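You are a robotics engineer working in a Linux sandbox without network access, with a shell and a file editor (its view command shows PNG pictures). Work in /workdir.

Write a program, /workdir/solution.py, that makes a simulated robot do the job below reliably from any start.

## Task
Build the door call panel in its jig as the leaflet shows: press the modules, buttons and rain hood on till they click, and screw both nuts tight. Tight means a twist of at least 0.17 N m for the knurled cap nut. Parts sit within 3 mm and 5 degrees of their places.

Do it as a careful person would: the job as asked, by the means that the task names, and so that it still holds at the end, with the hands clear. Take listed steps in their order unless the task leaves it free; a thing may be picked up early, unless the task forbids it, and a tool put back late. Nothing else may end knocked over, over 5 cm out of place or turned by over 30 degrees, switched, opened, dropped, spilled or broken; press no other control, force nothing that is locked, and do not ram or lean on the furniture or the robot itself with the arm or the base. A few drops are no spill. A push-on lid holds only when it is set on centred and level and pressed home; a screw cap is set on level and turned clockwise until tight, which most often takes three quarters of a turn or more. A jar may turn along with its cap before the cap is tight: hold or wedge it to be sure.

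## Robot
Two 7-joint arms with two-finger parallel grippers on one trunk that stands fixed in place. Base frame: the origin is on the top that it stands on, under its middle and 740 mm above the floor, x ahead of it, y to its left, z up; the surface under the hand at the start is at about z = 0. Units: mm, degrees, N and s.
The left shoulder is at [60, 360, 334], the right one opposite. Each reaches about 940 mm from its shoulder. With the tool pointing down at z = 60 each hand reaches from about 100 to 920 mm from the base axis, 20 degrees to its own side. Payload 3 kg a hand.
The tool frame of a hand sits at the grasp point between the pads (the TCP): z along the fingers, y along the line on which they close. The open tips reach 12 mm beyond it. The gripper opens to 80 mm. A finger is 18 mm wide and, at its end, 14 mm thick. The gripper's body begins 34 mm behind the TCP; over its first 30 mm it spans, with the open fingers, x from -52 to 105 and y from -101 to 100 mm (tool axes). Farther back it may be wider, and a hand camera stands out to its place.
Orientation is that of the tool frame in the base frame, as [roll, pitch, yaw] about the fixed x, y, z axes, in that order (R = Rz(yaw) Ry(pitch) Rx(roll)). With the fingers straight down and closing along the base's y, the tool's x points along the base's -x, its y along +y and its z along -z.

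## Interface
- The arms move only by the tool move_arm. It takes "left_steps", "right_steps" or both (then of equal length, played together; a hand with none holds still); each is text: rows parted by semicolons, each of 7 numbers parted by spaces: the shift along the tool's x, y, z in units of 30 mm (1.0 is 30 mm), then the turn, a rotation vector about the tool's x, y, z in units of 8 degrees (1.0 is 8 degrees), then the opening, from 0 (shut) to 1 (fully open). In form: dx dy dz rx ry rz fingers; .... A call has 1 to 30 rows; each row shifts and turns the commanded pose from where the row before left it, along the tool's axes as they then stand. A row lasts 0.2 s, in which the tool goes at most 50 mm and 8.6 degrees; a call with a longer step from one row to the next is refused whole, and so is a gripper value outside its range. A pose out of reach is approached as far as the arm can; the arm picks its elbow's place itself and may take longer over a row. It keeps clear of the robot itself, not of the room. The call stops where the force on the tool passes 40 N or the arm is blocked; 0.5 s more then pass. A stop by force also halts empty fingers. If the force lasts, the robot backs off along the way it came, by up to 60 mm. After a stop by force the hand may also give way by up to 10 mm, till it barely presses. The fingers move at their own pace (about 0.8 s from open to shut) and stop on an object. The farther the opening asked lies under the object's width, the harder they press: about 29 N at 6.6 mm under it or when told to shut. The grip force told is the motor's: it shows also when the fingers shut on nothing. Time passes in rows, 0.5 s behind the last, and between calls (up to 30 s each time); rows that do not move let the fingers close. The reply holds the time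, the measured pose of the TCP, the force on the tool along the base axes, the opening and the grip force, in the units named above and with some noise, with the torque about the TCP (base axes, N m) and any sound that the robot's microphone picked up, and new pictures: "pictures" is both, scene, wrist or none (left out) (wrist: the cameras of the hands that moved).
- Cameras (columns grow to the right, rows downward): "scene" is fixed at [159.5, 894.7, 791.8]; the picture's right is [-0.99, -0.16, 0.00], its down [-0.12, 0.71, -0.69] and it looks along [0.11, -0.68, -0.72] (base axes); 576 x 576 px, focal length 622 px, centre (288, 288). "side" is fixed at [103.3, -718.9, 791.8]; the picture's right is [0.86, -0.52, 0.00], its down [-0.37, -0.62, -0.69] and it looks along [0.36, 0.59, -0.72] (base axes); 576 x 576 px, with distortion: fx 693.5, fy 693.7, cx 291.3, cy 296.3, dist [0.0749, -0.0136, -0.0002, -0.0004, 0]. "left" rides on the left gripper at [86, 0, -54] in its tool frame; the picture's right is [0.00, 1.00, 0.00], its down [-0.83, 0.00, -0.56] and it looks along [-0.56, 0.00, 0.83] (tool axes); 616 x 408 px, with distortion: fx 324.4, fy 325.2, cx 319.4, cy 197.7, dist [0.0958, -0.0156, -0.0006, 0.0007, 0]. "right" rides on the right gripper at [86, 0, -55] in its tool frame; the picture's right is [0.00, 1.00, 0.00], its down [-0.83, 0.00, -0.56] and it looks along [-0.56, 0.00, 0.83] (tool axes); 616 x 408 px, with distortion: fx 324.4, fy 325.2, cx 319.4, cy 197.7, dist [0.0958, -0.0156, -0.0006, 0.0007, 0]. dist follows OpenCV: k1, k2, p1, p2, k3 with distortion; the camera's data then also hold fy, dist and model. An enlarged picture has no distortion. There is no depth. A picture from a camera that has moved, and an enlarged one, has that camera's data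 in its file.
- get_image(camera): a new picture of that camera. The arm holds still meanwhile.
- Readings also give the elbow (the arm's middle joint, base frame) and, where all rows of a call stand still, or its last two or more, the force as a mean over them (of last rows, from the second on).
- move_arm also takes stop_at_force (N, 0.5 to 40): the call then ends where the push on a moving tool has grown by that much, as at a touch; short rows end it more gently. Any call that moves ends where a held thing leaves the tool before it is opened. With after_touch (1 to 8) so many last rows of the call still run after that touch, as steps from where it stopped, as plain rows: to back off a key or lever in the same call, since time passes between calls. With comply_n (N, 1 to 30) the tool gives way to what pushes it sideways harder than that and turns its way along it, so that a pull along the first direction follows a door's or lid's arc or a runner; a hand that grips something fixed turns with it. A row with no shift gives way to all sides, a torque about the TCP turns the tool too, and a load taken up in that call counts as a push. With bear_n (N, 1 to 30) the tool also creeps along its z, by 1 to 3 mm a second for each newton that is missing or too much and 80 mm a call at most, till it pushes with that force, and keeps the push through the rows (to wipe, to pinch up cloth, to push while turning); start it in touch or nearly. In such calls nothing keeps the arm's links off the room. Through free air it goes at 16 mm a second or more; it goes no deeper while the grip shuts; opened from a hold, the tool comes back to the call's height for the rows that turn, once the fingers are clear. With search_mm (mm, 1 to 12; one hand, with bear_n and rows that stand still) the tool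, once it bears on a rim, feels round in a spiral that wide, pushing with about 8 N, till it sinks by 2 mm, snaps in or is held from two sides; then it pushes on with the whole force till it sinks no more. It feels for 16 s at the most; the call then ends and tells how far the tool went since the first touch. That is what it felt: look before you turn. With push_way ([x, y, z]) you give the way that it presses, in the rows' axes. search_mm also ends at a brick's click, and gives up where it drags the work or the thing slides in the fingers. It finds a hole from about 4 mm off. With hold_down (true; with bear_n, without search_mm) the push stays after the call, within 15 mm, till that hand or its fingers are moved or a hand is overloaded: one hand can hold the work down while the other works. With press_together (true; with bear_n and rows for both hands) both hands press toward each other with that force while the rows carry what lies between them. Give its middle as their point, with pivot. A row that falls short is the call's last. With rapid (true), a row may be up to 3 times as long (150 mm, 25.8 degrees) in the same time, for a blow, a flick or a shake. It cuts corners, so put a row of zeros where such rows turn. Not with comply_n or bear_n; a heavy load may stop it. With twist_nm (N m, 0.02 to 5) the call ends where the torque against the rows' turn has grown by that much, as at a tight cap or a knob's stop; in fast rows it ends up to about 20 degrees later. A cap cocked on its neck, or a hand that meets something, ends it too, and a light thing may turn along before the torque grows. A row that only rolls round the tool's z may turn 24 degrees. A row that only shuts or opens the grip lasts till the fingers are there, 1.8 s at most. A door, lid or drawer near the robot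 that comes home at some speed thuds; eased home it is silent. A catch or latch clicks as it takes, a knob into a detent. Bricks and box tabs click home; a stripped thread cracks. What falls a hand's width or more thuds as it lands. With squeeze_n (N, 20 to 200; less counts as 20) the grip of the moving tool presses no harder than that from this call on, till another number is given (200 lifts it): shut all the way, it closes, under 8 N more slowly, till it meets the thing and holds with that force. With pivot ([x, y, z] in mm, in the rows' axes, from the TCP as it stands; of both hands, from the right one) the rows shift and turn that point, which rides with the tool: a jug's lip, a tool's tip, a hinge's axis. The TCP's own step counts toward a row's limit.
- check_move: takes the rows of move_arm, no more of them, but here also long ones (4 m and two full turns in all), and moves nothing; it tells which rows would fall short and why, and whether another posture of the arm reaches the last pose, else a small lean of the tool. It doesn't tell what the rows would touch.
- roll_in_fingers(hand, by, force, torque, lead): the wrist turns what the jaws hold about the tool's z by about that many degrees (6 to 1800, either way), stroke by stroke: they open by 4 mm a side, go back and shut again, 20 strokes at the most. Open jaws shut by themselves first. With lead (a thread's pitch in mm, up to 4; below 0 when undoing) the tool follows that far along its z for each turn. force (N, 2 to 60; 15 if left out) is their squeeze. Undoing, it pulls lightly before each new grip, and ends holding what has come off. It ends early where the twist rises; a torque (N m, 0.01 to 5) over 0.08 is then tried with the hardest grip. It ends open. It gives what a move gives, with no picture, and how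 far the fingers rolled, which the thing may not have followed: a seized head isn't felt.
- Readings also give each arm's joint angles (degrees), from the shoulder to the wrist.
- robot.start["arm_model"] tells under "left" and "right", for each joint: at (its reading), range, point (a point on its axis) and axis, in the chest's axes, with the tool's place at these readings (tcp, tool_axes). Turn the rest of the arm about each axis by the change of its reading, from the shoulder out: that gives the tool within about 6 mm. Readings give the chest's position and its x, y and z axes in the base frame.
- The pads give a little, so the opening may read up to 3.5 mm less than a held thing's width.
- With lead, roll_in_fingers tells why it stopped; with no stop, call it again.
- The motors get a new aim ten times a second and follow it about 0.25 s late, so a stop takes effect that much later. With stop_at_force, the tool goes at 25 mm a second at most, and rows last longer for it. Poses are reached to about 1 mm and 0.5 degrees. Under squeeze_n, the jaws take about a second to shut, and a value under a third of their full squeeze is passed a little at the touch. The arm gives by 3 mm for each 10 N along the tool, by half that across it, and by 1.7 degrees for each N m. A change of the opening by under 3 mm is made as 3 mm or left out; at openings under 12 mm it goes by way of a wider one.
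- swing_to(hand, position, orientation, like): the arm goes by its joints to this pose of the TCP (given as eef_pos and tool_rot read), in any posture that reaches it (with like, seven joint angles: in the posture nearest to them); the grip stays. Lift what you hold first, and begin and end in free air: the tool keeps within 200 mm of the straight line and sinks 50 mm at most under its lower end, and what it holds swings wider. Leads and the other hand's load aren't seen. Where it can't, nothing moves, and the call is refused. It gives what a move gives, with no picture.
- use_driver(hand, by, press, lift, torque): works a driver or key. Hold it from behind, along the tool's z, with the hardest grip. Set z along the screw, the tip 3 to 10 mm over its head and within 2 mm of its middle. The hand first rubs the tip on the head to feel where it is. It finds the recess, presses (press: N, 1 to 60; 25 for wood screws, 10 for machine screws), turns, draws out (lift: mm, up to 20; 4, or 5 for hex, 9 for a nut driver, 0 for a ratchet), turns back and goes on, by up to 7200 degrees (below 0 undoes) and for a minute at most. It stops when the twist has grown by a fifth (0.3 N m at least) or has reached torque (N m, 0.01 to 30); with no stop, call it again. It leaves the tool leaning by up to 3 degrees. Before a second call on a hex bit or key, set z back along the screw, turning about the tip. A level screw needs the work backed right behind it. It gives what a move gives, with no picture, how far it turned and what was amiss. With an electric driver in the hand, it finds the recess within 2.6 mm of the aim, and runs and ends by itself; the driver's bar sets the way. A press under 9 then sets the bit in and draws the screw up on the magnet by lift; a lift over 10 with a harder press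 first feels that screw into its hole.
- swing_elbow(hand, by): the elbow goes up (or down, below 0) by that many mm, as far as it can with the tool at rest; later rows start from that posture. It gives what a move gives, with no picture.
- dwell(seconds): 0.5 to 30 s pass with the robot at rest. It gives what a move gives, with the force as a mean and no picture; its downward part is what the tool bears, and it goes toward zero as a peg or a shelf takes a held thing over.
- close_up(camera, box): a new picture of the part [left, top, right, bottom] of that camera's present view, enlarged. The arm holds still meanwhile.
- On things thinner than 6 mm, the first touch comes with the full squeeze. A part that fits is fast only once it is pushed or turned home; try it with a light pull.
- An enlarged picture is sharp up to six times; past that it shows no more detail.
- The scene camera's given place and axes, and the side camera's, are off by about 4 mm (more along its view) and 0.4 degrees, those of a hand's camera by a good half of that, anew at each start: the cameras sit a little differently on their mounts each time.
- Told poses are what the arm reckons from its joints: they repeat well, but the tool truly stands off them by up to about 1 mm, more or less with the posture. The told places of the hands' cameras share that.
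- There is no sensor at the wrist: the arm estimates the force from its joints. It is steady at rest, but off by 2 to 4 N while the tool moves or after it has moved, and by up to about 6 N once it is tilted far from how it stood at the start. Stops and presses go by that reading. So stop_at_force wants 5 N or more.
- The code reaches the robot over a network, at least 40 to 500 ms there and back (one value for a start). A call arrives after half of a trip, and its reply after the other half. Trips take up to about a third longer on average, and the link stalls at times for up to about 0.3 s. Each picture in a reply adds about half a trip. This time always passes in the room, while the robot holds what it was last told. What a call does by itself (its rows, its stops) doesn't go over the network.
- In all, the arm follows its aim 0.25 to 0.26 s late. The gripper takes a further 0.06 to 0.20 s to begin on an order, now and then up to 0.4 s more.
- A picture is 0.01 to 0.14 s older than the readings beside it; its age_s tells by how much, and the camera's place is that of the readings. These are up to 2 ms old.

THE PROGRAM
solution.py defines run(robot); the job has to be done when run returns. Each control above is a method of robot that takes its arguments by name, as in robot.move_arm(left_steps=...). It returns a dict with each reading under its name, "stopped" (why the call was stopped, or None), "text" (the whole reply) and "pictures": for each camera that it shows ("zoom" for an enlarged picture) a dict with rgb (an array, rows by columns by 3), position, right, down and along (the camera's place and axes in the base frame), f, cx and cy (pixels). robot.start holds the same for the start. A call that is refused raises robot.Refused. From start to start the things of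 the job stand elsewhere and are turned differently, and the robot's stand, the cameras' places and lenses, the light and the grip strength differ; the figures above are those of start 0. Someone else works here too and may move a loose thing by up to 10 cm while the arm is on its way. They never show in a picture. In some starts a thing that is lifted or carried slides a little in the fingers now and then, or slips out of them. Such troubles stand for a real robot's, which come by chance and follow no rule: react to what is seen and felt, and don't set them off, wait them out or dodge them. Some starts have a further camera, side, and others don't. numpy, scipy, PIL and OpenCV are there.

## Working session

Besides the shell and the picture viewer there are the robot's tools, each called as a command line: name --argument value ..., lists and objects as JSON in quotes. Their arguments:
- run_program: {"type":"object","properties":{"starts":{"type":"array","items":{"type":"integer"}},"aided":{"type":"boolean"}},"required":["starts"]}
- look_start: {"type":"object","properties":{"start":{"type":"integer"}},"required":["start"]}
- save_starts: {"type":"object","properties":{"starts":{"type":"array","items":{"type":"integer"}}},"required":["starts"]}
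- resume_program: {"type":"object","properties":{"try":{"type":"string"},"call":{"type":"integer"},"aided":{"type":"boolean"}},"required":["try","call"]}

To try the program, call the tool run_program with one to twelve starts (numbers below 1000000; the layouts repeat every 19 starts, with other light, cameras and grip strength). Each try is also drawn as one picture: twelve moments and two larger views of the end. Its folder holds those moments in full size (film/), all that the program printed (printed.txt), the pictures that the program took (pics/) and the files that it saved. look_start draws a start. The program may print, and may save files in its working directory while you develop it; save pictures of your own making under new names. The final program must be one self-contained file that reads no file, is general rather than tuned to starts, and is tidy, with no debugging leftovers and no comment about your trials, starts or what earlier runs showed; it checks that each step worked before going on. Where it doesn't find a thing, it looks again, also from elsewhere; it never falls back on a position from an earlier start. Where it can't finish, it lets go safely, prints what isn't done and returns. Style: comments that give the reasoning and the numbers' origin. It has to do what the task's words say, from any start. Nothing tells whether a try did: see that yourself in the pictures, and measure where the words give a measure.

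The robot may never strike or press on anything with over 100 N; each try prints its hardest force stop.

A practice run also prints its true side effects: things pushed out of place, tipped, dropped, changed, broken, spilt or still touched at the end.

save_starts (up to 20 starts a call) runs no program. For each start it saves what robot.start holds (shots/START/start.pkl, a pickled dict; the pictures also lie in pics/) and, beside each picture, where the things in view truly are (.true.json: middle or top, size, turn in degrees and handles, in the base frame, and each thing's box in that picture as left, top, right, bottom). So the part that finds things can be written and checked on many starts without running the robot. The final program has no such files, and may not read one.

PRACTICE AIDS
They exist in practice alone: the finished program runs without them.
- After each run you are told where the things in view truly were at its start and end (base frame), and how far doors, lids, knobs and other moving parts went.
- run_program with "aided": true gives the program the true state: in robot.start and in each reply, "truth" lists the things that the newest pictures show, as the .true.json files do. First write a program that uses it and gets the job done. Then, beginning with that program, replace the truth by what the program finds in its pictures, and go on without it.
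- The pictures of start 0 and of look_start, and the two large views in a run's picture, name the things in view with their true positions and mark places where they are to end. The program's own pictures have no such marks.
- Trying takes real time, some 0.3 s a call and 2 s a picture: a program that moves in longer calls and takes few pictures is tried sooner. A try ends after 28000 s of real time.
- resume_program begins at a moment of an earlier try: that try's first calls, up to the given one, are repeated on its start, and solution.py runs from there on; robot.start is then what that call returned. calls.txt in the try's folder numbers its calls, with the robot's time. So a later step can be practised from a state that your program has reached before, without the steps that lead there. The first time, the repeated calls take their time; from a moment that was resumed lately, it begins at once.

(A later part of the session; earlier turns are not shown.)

```bash
cd /workdir; cat src/30_fit.py src/35_search.py src/68_finder.py
```

```text
# ---------------------------------------------------------------------------------------------
# Fitting a shape's edges to pictures
# ---------------------------------------------------------------------------------------------

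def camera_pose(picture):
    T = shift(*picture['position'])
    axes = np.column_stack([picture[key] for key in ('right', 'down', 'along')])
    T[:3, :3] = Rotation.from_matrix(axes).as_matrix()
    return T


class View:
    """An undistorted picture with its camera's pose (x right, y down, z along the view)."""

    def __init__(self, picture, mount=np.eye(4), mat=None):
        self.rgb = np.asarray(picture['rgb'])
        self.f = picture['f']
        self.centre = np.array([picture['cx'], picture['cy']]) - 0.5    # pixel middles at integers
        self.told = camera_pose(picture)
        self.pose = self.told @ mount
        self.mat = mat_colour(self.rgb) if mat is None else mat
        self.blockers = []      # (shape, pose) of what is known to stand in the picture
        self.robot = np.zeros((0, 4))       # spheres round the robot's links: x, y, z, radius
        self.smooth = cv2.GaussianBlur(self.rgb.astype(np.float32), (0, 0), 0.8)

    def paints(self):
        return paint_maps(self.smooth, self.mat)

    def hidden(self):
        """The pixels that the robot and the blockers take up."""
        v, u = np.indices(self.rgb.shape[:2])[:, ::4, ::4]
        rays = np.dstack([u - self.centre[0], v - self.centre[1], np.full(u.shape, self.f)])
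        centres = apply(inverse(self.pose), self.robot[:, :3])
        along = (rays / np.linalg.norm(rays, axis=2, keepdims=True) @ centres.T).clip(min=0)
        hit = (np.square(centres).sum(1) - along ** 2 < self.robot[:, 3] ** 2).any(2)
        return (cv2.resize(hit.astype(np.uint8), self.rgb.shape[1::-1]) > 0) | self.covered(self.blockers, 2)

    def open_paints(self):
        """The paint maps with a border; there and where the robot hides things, any paint may be."""
        maps = np.where(self.hidden[..., None], 0.3, self.paints)
        return np.pad(maps, ((1, 1), (1, 1), (0, 0)), constant_values=0.3)

    @property
    def eye(self):
        return self.pose[:3, 3]

    def project(self, points):
        p = apply(inverse(self.pose), points)
        return self.f * p[..., :2] / np.maximum(p[..., 2:], 1.0) + self.centre

    def ground(self, uv, z=0.0):
        """Where the rays through some pixels meet a level plane."""
        rays = np.c_[(uv - self.centre) / self.f, np.ones(len(uv))] @ self.pose[:3, :3].T
        return self.eye + rays * (z - self.eye[2]) / np.minimum(rays[:, 2:], -0.05)

    def inside(self, uv, margin=0):
        rows, cols = self.rgb.shape[:2]
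        return ((uv >= margin) & (uv <= np.array([cols, rows]) - 1 - margin)).all(-1)

    def covered(self, items, grow=1):
        """The pixels that some (shape, pose) take up."""
        mask = np.zeros(self.rgb.shape[:2], np.uint8)
        for shape, T in items:
            for _, corners in shape.solids:
                uv = self.project(apply(T, corners)).clip(-9000, 9000).round().astype(np.int32)
                cv2.fillConvexPoly(mask, cv2.convexHull(uv), 1)
        return cv2.dilate(mask, None, iterations=grow) > 0

    def visible(self, shape, T):
        """Indices of the shape's edge points that this view shows."""
        points = apply(T, shape.points)
        index = np.flatnonzero(self.inside(self.project(points), 4))
        for other, U in [(shape, T), *self.blockers]:
            back = inverse(U)
            index = index[~other.hides(apply(back, self.eye), apply(back, points[index]))]
        return index


def sample(image, uv):
    """Bilinear samples of an image at an n x m x 2 array of pixel places."""
    uv = uv.astype(np.float32)
    return cv2.remap(image, uv[..., 0], uv[..., 1], cv2.INTER_LINEAR,
                     borderMode=cv2.BORDER_REPLICATE)


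class Profiles:
    """The picture's edges that run beside a shape's edge points, up to `reach` mm off.

    Per point: `jacobian`, how a nudge of the shape about the centre moves it across its edge;
    `places` (mm across) and `strengths` (0 to 1) of the edges found that way, pixel by pixel.
    """

    def __init__(self, view, shape, T, index, reach, centre):
        points = apply(T, shape.points[index])
        uv = view.project(points)
        along = view.project(points + 0.1 * shape.tangents[index] @ T[:3, :3].T) - uv
        self.scale = view.f / np.maximum((points - view.eye) @ view.pose[:3, 2], 1.0)   # px per mm
        length = np.linalg.norm(along, axis=1) + 1e-9
        along /= length[:, None]
        across = along[:, ::-1] * [-1, 1]
        slant = (across * (uv - view.centre)).sum(1, keepdims=True) / view.f
        direction = np.hstack([across, -slant]) @ view.pose[:3, :3].T
        self.jacobian = np.hstack([direction, np.cross(points - centre, direction) * math.pi / 180])

        n = int(np.clip(reach * self.scale.max(), 3, 120)) + 2
        steps = np.arange(-n, n + 1.0)
        grid = uv[:, None] + across[:, None] * steps[None, :, None]
        before, here, after = (sample(view.smooth, grid + k * along[:, None]) for k in (-2, 0, 2))
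        profile = (before + here + after) / 3
        slope = np.linalg.norm(profile[:, 2:] - profile[:, :-2], axis=2) / 2
        # An edge that crosses the model's at a wide angle belongs to something else.
        lengthwise = np.linalg.norm(after - before, axis=2)[:, 2:-2] / 4
        left, peak, right = slope[:, :-2], slope[:, 1:-1], slope[:, 2:]
        is_peak = (peak > left) & (peak >= right) & (lengthwise < 0.7 * peak)
        is_peak &= (length > 0.02 * self.scale)[:, None]      # not seen end on
        fraction = 0.5 * (left - right) / np.minimum(left - 2 * peak + right, -1e-9)
        self.places = (steps[2:-2] + is_peak * fraction) / self.scale[:, None]
        # Contrast makes an edge as strong in the shade as in the light; the offset keeps the
        # grain in black areas from counting. Grain gives up to 0.015, real edges 0.04 and more.
        contrast = peak / (profile[:, 2:-2].mean(2) + 25)
        self.strengths = is_peak * contrast ** 3 / (contrast ** 3 + 0.03 ** 3)

    def support(self, nudges, tolerance):
        """For each nudge, the number of points that then lie on an edge."""
        sigma = max(tolerance * self.scale.mean(), 0.9)
        table = ndimage.gaussian_filter1d(self.strengths, sigma, mode='constant')
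        table = np.pad(np.minimum(table * sigma * math.sqrt(2 * math.pi), 1), ((0, 0), (1, 1)))
        column = (nudges @ self.jacobian.T) * self.scale + table.shape[1] / 2
        return table[np.arange(len(table)), column.clip(0, table.shape[1] - 1).astype(int)].sum(1)

    def nearest(self, tolerance):
        """Per point: the offset to the edges close by, a weight for it, and its support."""
        sigma = np.maximum(tolerance, 0.9 / self.scale)[:, None]
        belief = self.strengths * np.exp(-0.5 * (self.places / sigma) ** 2)
        total = belief.sum(1)
        return (belief * self.places).sum(1) / (total + 1e-9), total / (total + 0.15), belief.max(1)


def fit_pose(shape, guess, views, freedom, axes=np.eye(4)):
    """Pull a guessed pose onto the pictures' edges.

    freedom: how far the pose is likely to be off the guess, along and about the given axes.
    Gives the pose and the share of the visible edge points that lie on a picture's edge.
    """
    basis = np.kron(np.eye(2), axes[:3, :3]) * freedom      # x is the nudge in these units
    centre = apply(guess, shape.middle)

    def pose(x):
        return nudge(guess, basis @ x, centre)

    def profiles(x, shown, reach):
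        return [Profiles(view, shape, pose(x), index, reach, centre + (basis @ x)[:3])
                for view, index in shown]

    def showing(x, most):
        shown = [(view, view.visible(shape, pose(x))) for view in views]
        return [(view, i[::len(i) // most + 1]) for view, i in shown if len(i) >= 8]

    # Edges run side by side a millimetre or two apart, so the whole range is searched first:
    # the best of many random nudges breed ever closer ones.
    rng, shown = np.random.default_rng(0), showing(np.zeros(6), 250)
    if not shown:
        return guess, 0.0
    moves = np.vstack([p.jacobian for p in profiles(np.zeros(6), shown, 0)]) @ basis
    effect = np.sqrt(np.square(moves).mean(0)) + 1e-6
    tolerance, count = norm(effect), len(moves)
    found = profiles(np.zeros(6), shown, 3 * tolerance)
    x = np.vstack([np.zeros(6), rng.normal(0, 1, (1500, 6))])
    for tolerance in tolerance / np.array([4, 7, 12, 20]):
        merit = sum(p.support(x @ basis.T, tolerance) for p in found) / count
        best = x[np.argsort(0.004 * np.square(x).sum(1) - merit)[:40]]
        steps = rng.normal(0, 1, (20, *best.shape)) * np.minimum(tolerance / effect, 0.5)
        x = np.vstack([best, *(best + steps)])

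    x = best[0]
    for tolerance in (max(2 * tolerance, 0.4), max(tolerance, 0.25), 0.2):
        shown = showing(x, 500)
        if not shown:
            return guess, 0.0
        for _ in range(3):
            A, b, support = np.eye(6), -x, []
            for p in profiles(x, shown, 2.5 * tolerance):
                offset, weight, seen = p.nearest(tolerance)
                # Neighbouring points share their errors, so each counts for less than one.
                J, weight = p.jacobian @ basis, weight / (0.3 + 2 * tolerance) ** 2
                A, b = A + J.T @ (J * weight[:, None]), b + J.T @ (weight * offset)
                support.append(seen)
            x = x + np.linalg.solve(A, b)
    return pose(x), float(np.concatenate(support).mean())


# ---------------------------------------------------------------------------------------------
# Searching a picture for a shape
# ---------------------------------------------------------------------------------------------

def paint_template(shape, T, rim):
    """Sample points of a shape that lies as in a pose: rows of place, normal and paint.

    A rim of mat, so many mm outside the shape, keeps it from matching inside something larger.
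    """
    up = T[2, :3]
    rows = np.c_[shape.skin, shape.normals, shape.paints][shape.normals @ up > -0.5]
    # Small patches of another paint tell the ends apart, so they get more than their share.
    groups = [rows[rows[:, 6] == paint] for paint in np.unique(rows[:, 6])]
    rows = [group[:min(90, int(2.5 * len(group) ** 0.5))] for group in groups]
    if rim:
        level, height = np.delete(np.eye(3), np.abs(up).argmax(), 0), shape.size @ np.abs(up)
        for t in np.linspace(-0.9, 0.9, 12):
            for side in np.array([(1, t), (-1, t), (t, 1), (t, -1)]) @ level:
                # With this normal the point faces the eye unless the shape stands before it.
                normal = (np.trunc(side) * min(height, 25) / rim + up) / 2
                rows.append([np.r_[shape.middle + side * (shape.size / 2 + rim) - up * height / 2, normal, 0]])
    return np.vstack(rows).astype(np.float32)


def paint_scores(view, template, poses):
    """For each pose, the share of the template's points that show in their paint."""
    lens = np.array([[view.f, 0, view.centre[0] + 1.5], [0, view.f, view.centre[1] + 1.5], [0, 0, 1]])
    places = np.c_[template[:, :3], np.ones(len(template), np.float32)].T
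    rows, cols, _ = view.open_paints.shape
    scores = []
    for T in np.array_split(poses, len(poses) // 2000 + 1):
        p = (lens @ (inverse(view.pose) @ T)[:, :3]).astype(np.float32).reshape(-1, 4) @ places
        depth = np.maximum(p[2::3], 1)
        u = (p[0::3] / depth).clip(0, cols - 1).astype(np.int32)
        v = (p[1::3] / depth).clip(0, rows - 1).astype(np.int32)
        sight = np.einsum('nij,ni->nj', T[:, :3, :3], view.eye - T[:, :3, 3]).astype(np.float32)
        facing = np.maximum(sight @ template[:, 3:6].T, 0)
        fits = view.open_paints.ravel()[(v * cols + u) * len(PAINTS) + template[:, 6].astype(np.int32)]
        scores.append((fits * facing).sum(1) / (facing.sum(1) + 1e-6))
    return np.concatenate(scores)


def level_steps(steps):
    """Poses from rows of x, y and yaw."""
    T = np.tile(np.eye(4), (len(steps), 1, 1))
    c, s = np.cos(np.radians(steps[:, 2])), np.sin(np.radians(steps[:, 2]))
    T[:, 0, 0], T[:, 0, 1], T[:, 1, 0], T[:, 1, 1], T[:, :2, 3] = c, -s, s, c, steps[:, :2]
    return T


def paint_search(view, shape, rest, spots, pitch, count):
    """The best few (score, pose) of a resting shape over spots that lie `pitch` apart."""
    template = paint_template(shape, rest, 0.7 * pitch)
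    reach = np.linalg.norm(apply(rest, shape.corners)[:, :2], axis=1).max()
    twist = min(30, math.degrees(1.5 * pitch / reach))
    turns = len(shape.symmetries) if abs(rest[2, 2]) > 0.9 else 1
    yaws = np.arange(0, 360 / turns, twist)
    steps = np.c_[np.repeat(spots[:, :2], len(yaws), 0), np.tile(yaws, len(spots))]

    def rate(steps):
        return paint_scores(view, template, level_steps(steps) @ rest)

    def distinct(steps, scores, count):
        kept = []
        while len(kept) < count and scores.max(initial=0) > 0:
            kept.append(scores.argmax())
            off = steps - steps[kept[-1]]
            turned = np.abs((off[:, 2] * turns + 180) % 360 - 180) / turns
            scores = np.where((np.hypot(*off[:, :2].T) < reach / 2) & (turned < 35), 0, scores)
        return kept

    steps = steps[distinct(steps, rate(steps), 5 * count)]
    if not len(steps):
        return []
    around = np.array(list(itertools.product((0, -1, 1), repeat=3))) * [pitch, pitch, twist]
    for scale in (0.7, 0.5, 0.3, 0.15):
        tried = steps[:, None] + scale * around
        scores = rate(tried.reshape(-1, 3)).reshape(len(steps), -1)
        steps, scores = tried[np.arange(len(steps)), scores.argmax(1)], scores.max(1)
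    return [(scores[i], level_steps(steps)[i] @ rest) for i in distinct(steps, scores, count)]


def lying(shape, error):
    """The freedom of a thing on the table whose ends are known to so many mm."""
    return [error, error, 0.5, 0.1, 0.1, min(120 * error / shape.size.max(), 8)]


def confirm(view, shape, guess):
    """Fit a guess to the edges; gives (score, pose), where paint and edges must both agree."""
    T, support = fit_pose(shape, guess, [view], lying(shape, 2.5))
    paint = paint_scores(view, paint_template(shape, T, 4), T[None])[0]
    return paint * (1 + support) / 2, T


def oddness(shape, rest):
    """Things mostly lie as low as they can, and seldom upside down."""
    heights = [apply(T, shape.corners)[:, 2].max() for T in (rest, *shape.rests)]
    return 0.005 * (heights[0] - min(heights)) + 0.12 * (rest[2, 2] < -0.5)


def identify(view, kinds, spots, pitch, rests=slice(None)):
    """What may lie at some spots: (score, kind, pose) for the likeliest few, the best first."""
    rough = [(score - oddness(SHAPES[kind], rest), kind, rest, T)
             for kind in kinds for rest in SHAPES[kind].rests[rests]
             for score, T in paint_search(view, SHAPES[kind], rest, spots, pitch, 2)]
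    rough.sort(key=lambda entry: -entry[0])
    found = []
    for rank, (_, kind, rest, guess) in enumerate(rough[:10]):
        shape = SHAPES[kind]
        # Paint tells little of a thing's turn, so the best guesses are tried turned too.
        yaws = (0, 180) if shape.is_long else (0, -22, 22, 45, -90, 90, 180)
        for yaw in yaws if rank < 2 else (0,):
            turned = nudge(guess, np.r_[0, 0, 0, 0, 0, yaw], apply(guess, shape.middle))
            score, T = confirm(view, shape, turned)
            found.append((score - oddness(shape, rest), kind, T))
    return sorted(found, key=lambda entry: -entry[0])


def fit_mount(view):
    """How a hand's camera truly sits, from where its own fingertips show in a picture."""
    (fingers, tool), view.blockers = view.blockers[0], []
    # Mounts are off by about 1.5 mm across the view, 2.5 mm along it, and 0.2 degrees.
    seen, support = fit_pose(fingers, tool, [view], [2, 2, 3, 0.2, 0.2, 0.2], view.pose)
    return inverse(view.told) @ tool @ inverse(seen) @ view.pose, support


# ---------------------------------------------------------------------------------------------
# Finding the things
# ---------------------------------------------------------------------------------------------

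SEEN = 0.42     # a right match scores 0.5 and more, a wrong one mostly under 0.35


class Finder:
    def __init__(self, room, arms):
        self.room, self.arms = room, arms

    def overlook(self, x, y, z):
        """Bring a camera to a point, looking about straight down; gives its arm."""
        # The picture's long side should run along the table's depth, and each arm keep to its side.
        yaws = np.arange(0, 360, 30)
        turns = np.array([turn(z=yaw) @ turn(y=26) @ DOWN for yaw in yaws])
        options = []
        for arm, side in zip(self.arms, (1, -1)):
            tools = np.array([shift(*([x, y, z] - (T @ arm.camera)[:3, 3])) @ T for T in turns])
            postures, costs = arm.postures(tools)
            costs += 2 + side * (2 * np.sin(np.radians(yaws)) - (y - 50) / 100)
            costs[self.room.travel_gap(tools, arm.gap, None) < 15] = np.inf
            options += zip(costs, [arm] * len(yaws), postures, tools)
        for cost, arm, q, tool in sorted(options, key=lambda option: option[0])[:4]:
            if np.isfinite(cost):
                with contextlib.suppress(Trouble):
                    arm.travel(q, tool)
                    arm.grip(80)
                    return arm
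        raise Trouble('no camera can be brought there')

    def whole_view(self, arm):
        """A picture of all that the hand sees; the first one also calibrates its camera."""
        if arm.mat is None:
            view = arm.look()
            mount, support = fit_mount(view)
            if support > 0.6:
                arm.mount, arm.mat = mount, view.mat
        return arm.look()

    def missing(self, is_long):
        return [t for t in self.room.things if t.pose is None and t.shape.is_long == is_long]

    def find_long(self, views, rests):
        for thing in self.missing(True):
            for view in views:
                cells = ndimage.binary_dilation(on_ground(view, self.room.unexplained(view, thing)), iterations=2)
                spots = GROUND[::2, ::2][cells[::2, ::2]]
                for score, _, pose in identify(view, [thing.kind], spots, 10, rests)[:1]:
                    if score > max(thing.score, SEEN):
                        thing.pose, thing.score = pose, score

    def patches(self, view):
        """Corners of the ground round each unexplained patch that could be a small part or two."""
        count, labels = cv2.connectedComponents(cv2.morphologyEx(
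            self.room.unexplained(view), cv2.MORPH_CLOSE, np.ones((5, 5))))
        found = []
        for label in range(1, count):
            uv = np.argwhere(labels == label)[:, ::-1]
            places = view.ground(uv, 10)
            low, high = places.min(0), places.max(0)
            area = len(uv) * (norm(low - view.eye) / view.f) ** 2
            # A nut covers 400 square mm, the hood up to 4000.
            if area > 150 and norm(high - low) < 170 and view.inside(uv, 3).all():
                found.append((low, high))
        return sorted(found, key=lambda corners: norm(sum(corners) / 2 - view.eye))

    def find_small(self, arm, view):
        tried = []
        while self.missing(False):
            fresh = [(low, high) for low, high in self.patches(view)
                     if all(norm(low - a) + norm(high - b) > 15 for a, b in tried)]
            if not fresh:
                return
            tried.append(fresh[0])
            middle, half = sum(fresh[0]) / 2, np.maximum((fresh[0][1] - fresh[0][0]) / 2 - 15, 15)
            zoom = arm.look(middle + np.outer((-1, 1), [*half[:2] + 30, 0]))
            spots = middle[:2] + np.mgrid[-half[0]:half[0] + 1:5, -half[1]:half[1] + 1:5].reshape(2, -1).T
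            loose = [t for t in self.room.things if not t.fitted and not t.shape.is_long]
            for score, kind, pose in identify(zoom, dict.fromkeys(t.kind for t in loose), spots, 5):
                # A part that was taken for this one elsewhere, but less surely, counts as unknown again.
                thing = min((t for t in loose if t.kind == kind), key=lambda t: t.score)
                if score > max(thing.score, SEEN):
                    thing.pose, thing.score = pose, score
                    break

    def scan(self, x, y, z):
        """Look down from a point: forget the loose things that are gone, and find missing ones."""
        arm = self.overlook(x, y, z)
        view = self.whole_view(arm)
        for thing in self.room.things:
            if thing.pose is not None and not thing.fitted:
                if paint_scores(view, paint_template(thing.shape, thing.pose, 0), thing.pose[None]) < 0.22:
                    thing.lose()
        self.find_long([view], slice(None))
        self.find_small(arm, view)

    def survey(self, dx=0, dy=0):
        """Chart the whole table from four points, 520 mm up; each sees 600 mm of its width."""
        points = [(350 + dx, y + dy, 520) for y in (590, 220, -450, -110)]
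        views = [self.whole_view(self.overlook(*point)) for point in points]
        bare = self.room.chart_mat(views)
        self.find_long(views, slice(1))
        for point in points[::-1]:
            if self.missing(False) or self.missing(True):
                self.scan(*point)
        self.room.chart_clutter(views, bare)

    def seek(self, thing):
        """Look for a thing round where it was last, and then all over the table."""
        looks = [functools.partial(self.survey, *offset) for offset in ((-80, 90), (70, -90))]
        if thing.last_seen is not None:
            x, y, _ = thing.last_seen.clip((230, -600, 0), (480, 700, 0))
            looks[:0] = [functools.partial(self.scan, x + dx, y + dy, 430)
                         for dx, dy in ((0, 0), (70, -110), (-40, 110))]
        for look in looks:
            with contextlib.suppress(Trouble):
                look()
            if thing.pose is not None:
                return True
        return False
```

```bash
cd /workdir; cat src/55_room.py src/60_arm.py
```

```text
# ---------------------------------------------------------------------------------------------
# What is known of the room
# ---------------------------------------------------------------------------------------------

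class Thing:
    def __init__(self, kind, x=0.0, z=0.0):
        self.kind, self.shape = kind, SHAPES[kind]
        self.seat = shift(x, 0, z)              # its place in the panel, from the jig's underside
        self.pose, self.score = None, 0.0       # where it lies, and how well it was seen there
        self.last_seen = None                   # where to look first when it is lost
        self.fitted = False                     # whether it is part of the panel
        self.tries = 0                          # how often it was taken to its seat

    @property
    def item(self):
        return self.shape, self.pose

    @property
    def middle(self):
        return apply(self.pose, self.shape.middle)

    def lose(self, place=None):
        self.last_seen = self.middle if place is None else place
        self.pose, self.score, self.fitted = None, 0.0, False


CELL = 5
GROUND = np.stack(np.meshgrid(np.arange(-150, 900, CELL), np.arange(-800, 1000, CELL), 0.0,
                              indexing='ij'), -1)[:, :, 0]


def on_ground(view, mask):
    """A mask of pixels, carried over to the cells of the ground."""
    uv = view.project(GROUND)
    return (sample(mask.astype(np.uint8), uv.round()) > 0) & view.inside(uv)


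class Room:
    def __init__(self, things):
        self.things = things
        self.leaflet = Thing('leaflet')
        self.clutter = np.zeros((0, 4))
        self.mat = np.array([[-150, -800], [900, 1000]])
        # Till the table has been seen, the hands stay high and come no nearer to the wall.
        self.floor, self.wall = 290.0, 720.0

    def known(self, without=()):
        return [t.item for t in (*self.things, self.leaflet)
                if t.pose is not None and t not in without]

    def unexplained(self, view, *without):
        """The pixels over the mat that show neither it, nor the robot, nor a known thing."""
        mask = (view.paints[..., 0] < 0.3) & ~view.hidden & ~view.covered(self.known(without), 3)
        v, u = np.nonzero(mask)
        places = view.ground(np.c_[u, v])[:, :2]
        mask[v, u] = ((places > self.mat[0]) & (places < self.mat[1])).all(1)
        return cv2.morphologyEx(mask.astype(np.uint8), cv2.MORPH_OPEN, np.ones((2, 2)))

    def chart_mat(self, views):
        """Find the mat's edges, and the leaflet from the bare mat round its foot."""
        bare = np.any([on_ground(v, (v.paints[..., 0] > 0.5) & ~v.hidden) for v in views], axis=0)
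        labels, _ = ndimage.label(ndimage.binary_opening(bare, iterations=2))
        cells = GROUND[labels == np.bincount(labels[labels > 0]).argmax()][:, :2]
        self.mat = np.percentile(cells, [0.7, 99.9], axis=0)
        # The table ends 40 mm beyond the mat, and the wall stands right behind it.
        self.floor, self.wall = 45.0, self.mat[1, 0] + 35

        x, y = np.mgrid[-300:301:CELL, -300:301:CELL]
        best = (0.4, None)
        for yaw in range(-130, -49, 2):     # the leaflet faces the robot, more or less
            along, back, _ = apply(turn(z=-yaw), np.stack([x, y, 0 * x], -1)).transpose(2, 0, 1)
            outside = np.maximum(np.abs(along) - 210, -96.5 - back)
            inner, outer = (outside < 0) & (back < -20), (outside > 0) & (outside < 25) & (back < 0)
            merit = cv2.filter2D(bare.astype(np.float32), -1, outer / outer.sum() - 4 * inner / inner.sum(),
                                 borderType=cv2.BORDER_CONSTANT)
            # The mat's own far edge looks much the same from the front.
            merit[GROUND[..., 0] > self.mat[1, 0] + 40] = 0
            if merit.max() > best[0]:
                best = merit.max(), on_table(*GROUND.reshape(-1, 3)[merit.argmax(), :2], yaw)
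        if best[1] is not None:
            self.leaflet.pose, _ = fit_pose(self.leaflet.shape, best[1], views, [4, 4, 0.5, 0.1, 0.1, 1])
        return bare

    def chart_clutter(self, views, bare):
        """Whatever else stands on the mat counts as 80 mm high, more than a tub or a carton."""
        foreign = np.any([on_ground(view, self.unexplained(view)) for view in views], axis=0)
        cells = GROUND[::2, ::2][ndimage.binary_opening(foreign & ~bare, iterations=2)[::2, ::2]]
        self.clutter = spheres(np.vstack([cells + [0, 0, z] for z in (10, 30, 50, 70)]), 10)

    def obstacles(self, without=()):
        return np.vstack([self.clutter, *[spheres(apply(T, shape.bulk), 0)
                                          for shape, T in self.known(without)]])

    def link_gap(self, links):
        tall = self.obstacles()
        gap = sphere_gap(links, tall[tall[:, 2] > 60])
        return np.minimum.reduce([gap, (links[..., 2] - links[..., 3]).min(1),
                                  self.wall - (links[..., 0] + links[..., 3]).max(1)])

    def box_gaps(self, boxes, poses, obstacles, floor, enough):
        """How far some boxes keep off obstacles, floor and wall at each pose, up to `enough`."""
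        corners = box_corners(boxes) @ poses[:, :3, :3].transpose(0, 2, 1) + poses[:, None, :3, 3]
        lows, highs = corners.min(1), corners.max(1)
        gaps = np.minimum(lows[:, 2] - floor, self.wall - highs[:, 0]).clip(max=enough)

        def within(points, low, high):
            reach = enough + points[:, 3:]
            return points[((points[:, :3] > low - reach) & (points[:, :3] < high + reach)).all(1)]

        obstacles = within(obstacles, lows.min(0), highs.max(0))
        for i in np.flatnonzero(gaps > 0) if len(obstacles) else ():
            near = within(obstacles, lows[i], highs[i])
            if not len(near):
                continue
            near[:, :3] = apply(inverse(poses[i]), near[:, :3])
            near = within(near, boxes[..., 0].min(0), boxes[..., 1].max(0))
            gaps[i] = (box_distance(boxes, near[:, :3]) - near[:, 3]).min(initial=gaps[i])
        return gaps

    def travel_gap(self, poses, gap, load):
        """How far the hand and its load keep off the room at each of the tool's poses."""
        bulk = [(hand_boxes(load.width if load else gap), poses)]
        if load:
            bulk.append((load.thing.shape.bounds, poses @ inverse(load.grasp)))
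        obstacles = self.obstacles()
        return np.min([self.box_gaps(*b, obstacles, self.floor, 20) for b in bulk], axis=0)


# ---------------------------------------------------------------------------------------------
# An arm: rows, swings, routes and its camera
# ---------------------------------------------------------------------------------------------

class Trouble(Exception):
    """A step did not go as planned; the caller looks again and makes a new plan."""


# A held thing, the tool's pose in its frame, and its width between the pads.
Load = collections.namedtuple('Load', 'thing grasp width')

# Facing backward, an arm turns the narrow side of its shoulder to the other one's work.
PARKED = np.array([-158.0, 0, 0, 120, 0, 60, -45])


class Arm:
    def __init__(self, robot, name, room):
        self.robot, self.name, self.room, self.reply = robot, name, room, robot.start
        self.chain = Chain(robot.start['arm_model'][name], np.array(robot.start['chest position']))
        self.other = None
        self.aim = self.pose                        # the commanded pose, which rows add to
        self.gap = min(self.read('opening'), 80.0)  # the commanded opening
        self.load = None                            # what the fingers hold
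        self.sounds = ''                            # what was heard since this was last cleared
        picture = robot.start['pictures'][name]
        self.camera = inverse(self.pose) @ camera_pose(picture)
        self.lens = {key: picture[key] for key in ('f', 'cx', 'cy', 'dist')}
        self.size = np.array(picture['rgb'].shape[1::-1])
        self.mount = np.eye(4)                      # how the camera truly sits, from its told place
        self.mat = None                             # the mat's colour in this camera

    def note(self, reply):
        self.reply = self.other.reply = reply
        self.sounds += ''.join(line for line in reply['text'].splitlines() if line.startswith('heard'))
        # A held thing reads up to 3.5 mm narrower than it is.
        if self.load and self.read('opening') < self.load.width - 5:
            thing, self.load, self.aim = self.load.thing, None, self.pose
            thing.lose(self.pose[:3, 3])
            raise Trouble(f'the {thing.kind} slipped out of the fingers')

    def read(self, key):
        return self.reply[f'{self.name}_{key}']

    @property
    def pose(self):
        T = shift(*self.read('eef_pos'))
        T[:3, :3] = Rotation.from_euler('xyz', self.read('tool_rot'), degrees=True).as_matrix()
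        return T

    @property
    def joints(self):
        return np.array(self.read('joint angles'))

    # -- straight moves --

    def rows(self, poses, step, rate, rest=0):
        """Rows that lead from the commanded pose through the poses, then stand still."""
        rows, A = [], self.aim
        for B in poses:
            way, angle = apart(A, B)
            n = max(1, math.ceil(way / step), math.ceil(angle / rate))
            part = difference(A, B) / n
            for _ in range(n):
                D = inverse(A) @ nudge(A, part)
                rows.append([*D[:3, 3] / 30, *rotvec(D) / 8])
                A = A @ D
        rows = [' '.join(f'{v:.5f}' for v in [*row, self.gap / 80])
                for row in rows + [[0] * 6] * rest]
        return [{f'{self.name}_steps': '; '.join(rows[i:i + 30])} for i in range(0, len(rows), 30)]

    def can(self, *poses):
        """Whether the robot's own check lets the tool pass through these poses from here."""
        return 'fall short' not in self.robot.check_move(**self.rows(poses, 2000, 90)[0])['text']

    def move(self, *poses, step=30.0, rate=8.0, rest=0, **options):
        """Move straight through the poses; gives why the call was stopped, or None."""
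        for steps in self.rows(poses, step, rate, rest):
            self.note(self.robot.move_arm(**steps, **options))
            short = 'out of reach' in self.reply['text']
            if short or self.reply['stopped']:
                self.aim = self.pose
                return self.reply['stopped'] or 'out of reach'
        self.aim = self.pose if 'bear_n' in options else [self.aim, *poses][-1]
        return None

    def touch(self, tool, slow):
        """Move to a pose till something is felt, the last mm at 10 mm/s; tells whether it was.

        The force reads up to 4 N off in motion; the arm's lag adds 8 N to the 8 N that stop it.
        """
        return bool(self.move(shift(z=slow) @ tool, step=10, stop_at_force=8)
                    or self.move(tool, step=2, stop_at_force=8))

    def grip(self, gap, **options):
        if gap != self.gap:
            self.gap = min(gap, 80.0)
            self.move(rest=1, **options)

    # -- postures and routes --

    def body(self, other=PARKED):
        """The rest of the robot as this arm's obstacles, with the other arm in a posture."""
        axes = [arm.chain.shoulder[:2] for arm in (self, self.other)]
        # check_move keeps the hand 101 mm off a base's axis and about 15 mm off other links.
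        bases = [(*axis, z, 101 if z < 170 else 72) for axis in axes for z in range(20, 300, 20)]
        # The mast between the bases: a puck and a plate, then a pole that leans backward.
        mast = [(min(0, (100 - z) / 5), 0, z, 42 if z < 100 else 22) for z in range(10, 640, 15)]
        return np.vstack([bases, mast, self.other.chain.links(other)[0] + [0, 0, 0, 13]])

    def self_gap(self, q, other=PARKED):
        """How far each posture keeps the arm and its hand off the rest of the robot."""
        body, links = self.body(other), self.chain.links(q)
        back = np.linalg.inv(self.chain.forward(q)[0])
        near = np.concatenate([np.broadcast_to(body, (len(q), *body.shape)), links[:, :5]], 1)
        local = near[..., :3] @ back[:, :3, :3].transpose(0, 2, 1) + back[:, None, :3, 3]
        hand = (box_distance(hand_boxes(40)[:-1], local) - near[..., 3]).min(1)
        foreign = np.hypot(*(body[:, :2] - self.chain.shoulder[:2]).T) > 1
        return np.minimum.reduce([hand, sphere_gap(links[:, :7], body[foreign]),
                                  sphere_gap(links[:, 8:], body)])

    def postures(self, targets):
        """The best posture for each tool pose, and its cost (infinite where there is none)."""
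        best, least = np.zeros((len(targets), 7)), np.full(len(targets), np.inf)
        for elbow in (0.0, -40.0, 40.0):
            index = np.flatnonzero(least > 1.5)
            if not len(index):
                break
            q, reached = self.chain.natural(targets[index], elbow)
            q, index = q[reached], index[reached]
            if not len(index):
                continue
            gap = np.minimum(self.self_gap(q), self.room.link_gap(self.chain.links(q)[:, 5:]))
            # The arm is stretched when the fourth joint reads about 27.
            slack = np.minimum(self.chain.slack(q), (q[:, 3] - 33) / 2)
            cost = (np.maximum(30 - gap, 0) / 15 + np.maximum(6 - gap, 0) / 2 + np.maximum(12 - slack, 0) / 4
                    + np.maximum(np.abs(q[:, 4]) - 45, 0) / 60 + abs(elbow) / 40)
            cost[(gap < 0) | (slack < 2)] = np.inf
            better = cost < least[index]
            best[index[better]], least[index[better]] = q[better], cost[better]
        return best, least

    def raised(self, q, rise):
        """The posture from which move_arm goes straight down to q, or None."""
        T = self.chain.forward(q)[0]
        for z in np.linspace(0, rise, math.ceil(abs(rise) / 25) + 1)[1:]:
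            q, reached = self.chain.solve(shift(z=z) @ T, q, free=True)
            if not reached[0] or self.chain.slack(q)[0] < 2:
                return None
        return q.reshape(7)

    def leg(self, start, goal, height):
        """Postures along the joints' own way, with the tool kept level or lifted to a height."""
        ends = []
        for q in (start, goal):
            ends.append(self.raised(q, max(height - self.chain.forward(q)[0][0, 2, 3], 0)))
            if ends[-1] is None:
                return None
        n = math.ceil(np.abs(ends[1] - ends[0])[:6].max() / 35 + 0.01)
        q = np.linspace(*ends, n + 1)
        T = self.chain.forward(q)[0]
        T[:, 2, 3] = np.linspace(T[0, 2, 3], T[-1, 2, 3], n + 1)
        level, reached = self.chain.solve(T, q)
        keep = reached & (np.abs(level - q).max(1) < 25) & (self.chain.slack(level) > 2)
        q[keep] = level[keep]
        return [start, *q, goal]

    def is_clear(self, path):
        """A path must keep 15 mm off the room, or as much as its ends do."""
        q = np.vstack([np.linspace(a, b, 2 + int(np.abs(b - a).max() / 4))
                       for a, b in zip(path, path[1:])])
        gap = self.self_gap(q, self.other.joints)
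        if gap.min() < min(5, gap[0], gap[-1]) - 2:
            return False
        gap = np.minimum(self.room.link_gap(self.chain.links(q)[:, 5:]),
                         self.room.travel_gap(self.chain.forward(q)[0], self.gap, self.load))
        return gap.min() >= min(15, gap[0], gap[-1]) - 2

    def route(self, goal):
        """A clear path of postures to the goal, as low as possible; None if there is none."""
        start = self.joints
        # A detour leads over the middle of the table, or close round the arm's own base.
        vias = [np.r_[j1, j2, 0, j4, 0, j6, (start[6] + goal[6]) / 2]
                for j2, j4, j6 in ((-5, 150, 35), (-30, 140, 70))
                for j1 in ((start[0] + goal[0]) / 2, 30)]
        for height in (0, 110, 150, 220, 300, 380):
            for stops in [[start, goal]] + [[start, via, goal] for via in vias if height > 110]:
                legs = [self.leg(a, b, height) for a, b in zip(stops, stops[1:])]
                if None not in legs and self.is_clear(sum(legs, [])):
                    return sum(legs, [])
        return None

    def travel(self, goal, pose=None):
        """Swing to a posture along a clear route, and end at the pose given for it."""
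        if np.abs(self.other.joints - PARKED).max() > 10:
            self.other.swing_along(self.other.route(PARKED))
        self.swing_along(self.route(goal), pose)

    def swing_along(self, path, pose=None):
        if path is None:
            raise Trouble(f'the {self.name} arm has no clear way')
        for q in path:
            if np.abs(q - self.joints).max() < 2:
                continue
            # The arm's model is good to some mm only, so the very last pose is told exactly.
            last = pose is not None and np.abs(q - path[-1]).max() < 2
            T = pose if last else self.chain.forward(q)[0][0]
            angles = Rotation.from_matrix(T[:3, :3]).as_euler('xyz', degrees=True)
            try:
                self.note(self.robot.swing_to(hand=self.name, position=T[:3, 3].tolist(),
                                              orientation=angles.tolist(), like=q.tolist()))
            except self.robot.Refused as refusal:
                raise Trouble(f'the {self.name} arm cannot swing there: {refusal}') from None
            self.aim = T
            if self.reply['stopped'] or apart(T, self.pose)[0] > 4:
                self.aim = self.pose
                raise Trouble(f'the {self.name} arm stopped on its way: {self.reply["stopped"]}')
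        if pose is not None and max(apart(self.aim, pose)) > 0.1:
            self.move(pose)

    def clear_height(self, tool):
        """How far over a pose the hand and its load are free to travel; the camera needs 60 mm."""
        rises = np.arange(60, 180, 10)
        gaps = self.room.travel_gap(np.array([shift(z=z) @ tool for z in rises]), self.gap, self.load)
        return rises[gaps.clip(max=15).argmax()]

    def hover(self, tool):
        """Go to a clear height over a pose, in a posture from which the tool can come down to it."""
        (q,), (cost,) = self.postures(tool[None])
        rise = self.clear_height(tool)
        top = self.raised(q, rise) if np.isfinite(cost) else None
        if top is not None:
            self.travel(top, shift(z=rise) @ tool)
        if top is None or not self.can(tool):
            raise Trouble(f'the {self.name} arm cannot reach down there')

    def rise(self, base):
        """Go straight up to the clear height over a pose below the tool."""
        way = base[2, 3] + self.clear_height(base) - self.aim[2, 3]
        if way > 1:
            self.move(shift(z=way) @ self.aim, step=15)

    # -- the hand's camera --

    def look(self, points=None):
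        """An undistorted picture: the whole view, or enlarged round some points."""
        low, high = np.zeros(2), self.size
        if points is not None:
            p = apply(inverse(self.pose @ self.camera @ self.mount), points)
            xy = p[:, :2] / np.maximum(p[:, 2:], 1)
            r2 = np.square(xy).sum(1, keepdims=True).clip(max=1.5)
            k1, k2 = self.lens['dist'][:2]
            uv = self.lens['f'] * xy * (1 + k1 * r2 + k2 * r2 ** 2) + [self.lens['cx'], self.lens['cy']]
            low, high = uv.min(0).clip(0, self.size), uv.max(0).clip(0, self.size)
        half = np.maximum((high - low) / 2, self.size / 12)      # sharp up to six times
        middle = np.clip((low + high) / 2, half, self.size - half)
        box = [int(v) for v in (*(middle - half), *(middle + half))]
        picture = self.robot.close_up(camera=self.name, box=box)['pictures']['zoom']
        view = View(picture, self.mount, self.mat)
        # The tool's pose is taken from the picture's, as the arm may have settled since it moved.
        view.tool = view.told @ inverse(self.camera)
        view.blockers = [(fingers_shape(round(self.read('opening'))), view.tool)]
        view.robot = np.vstack([self.body(self.other.joints), self.chain.links(self.joints)[0, :9]])
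        return view
```

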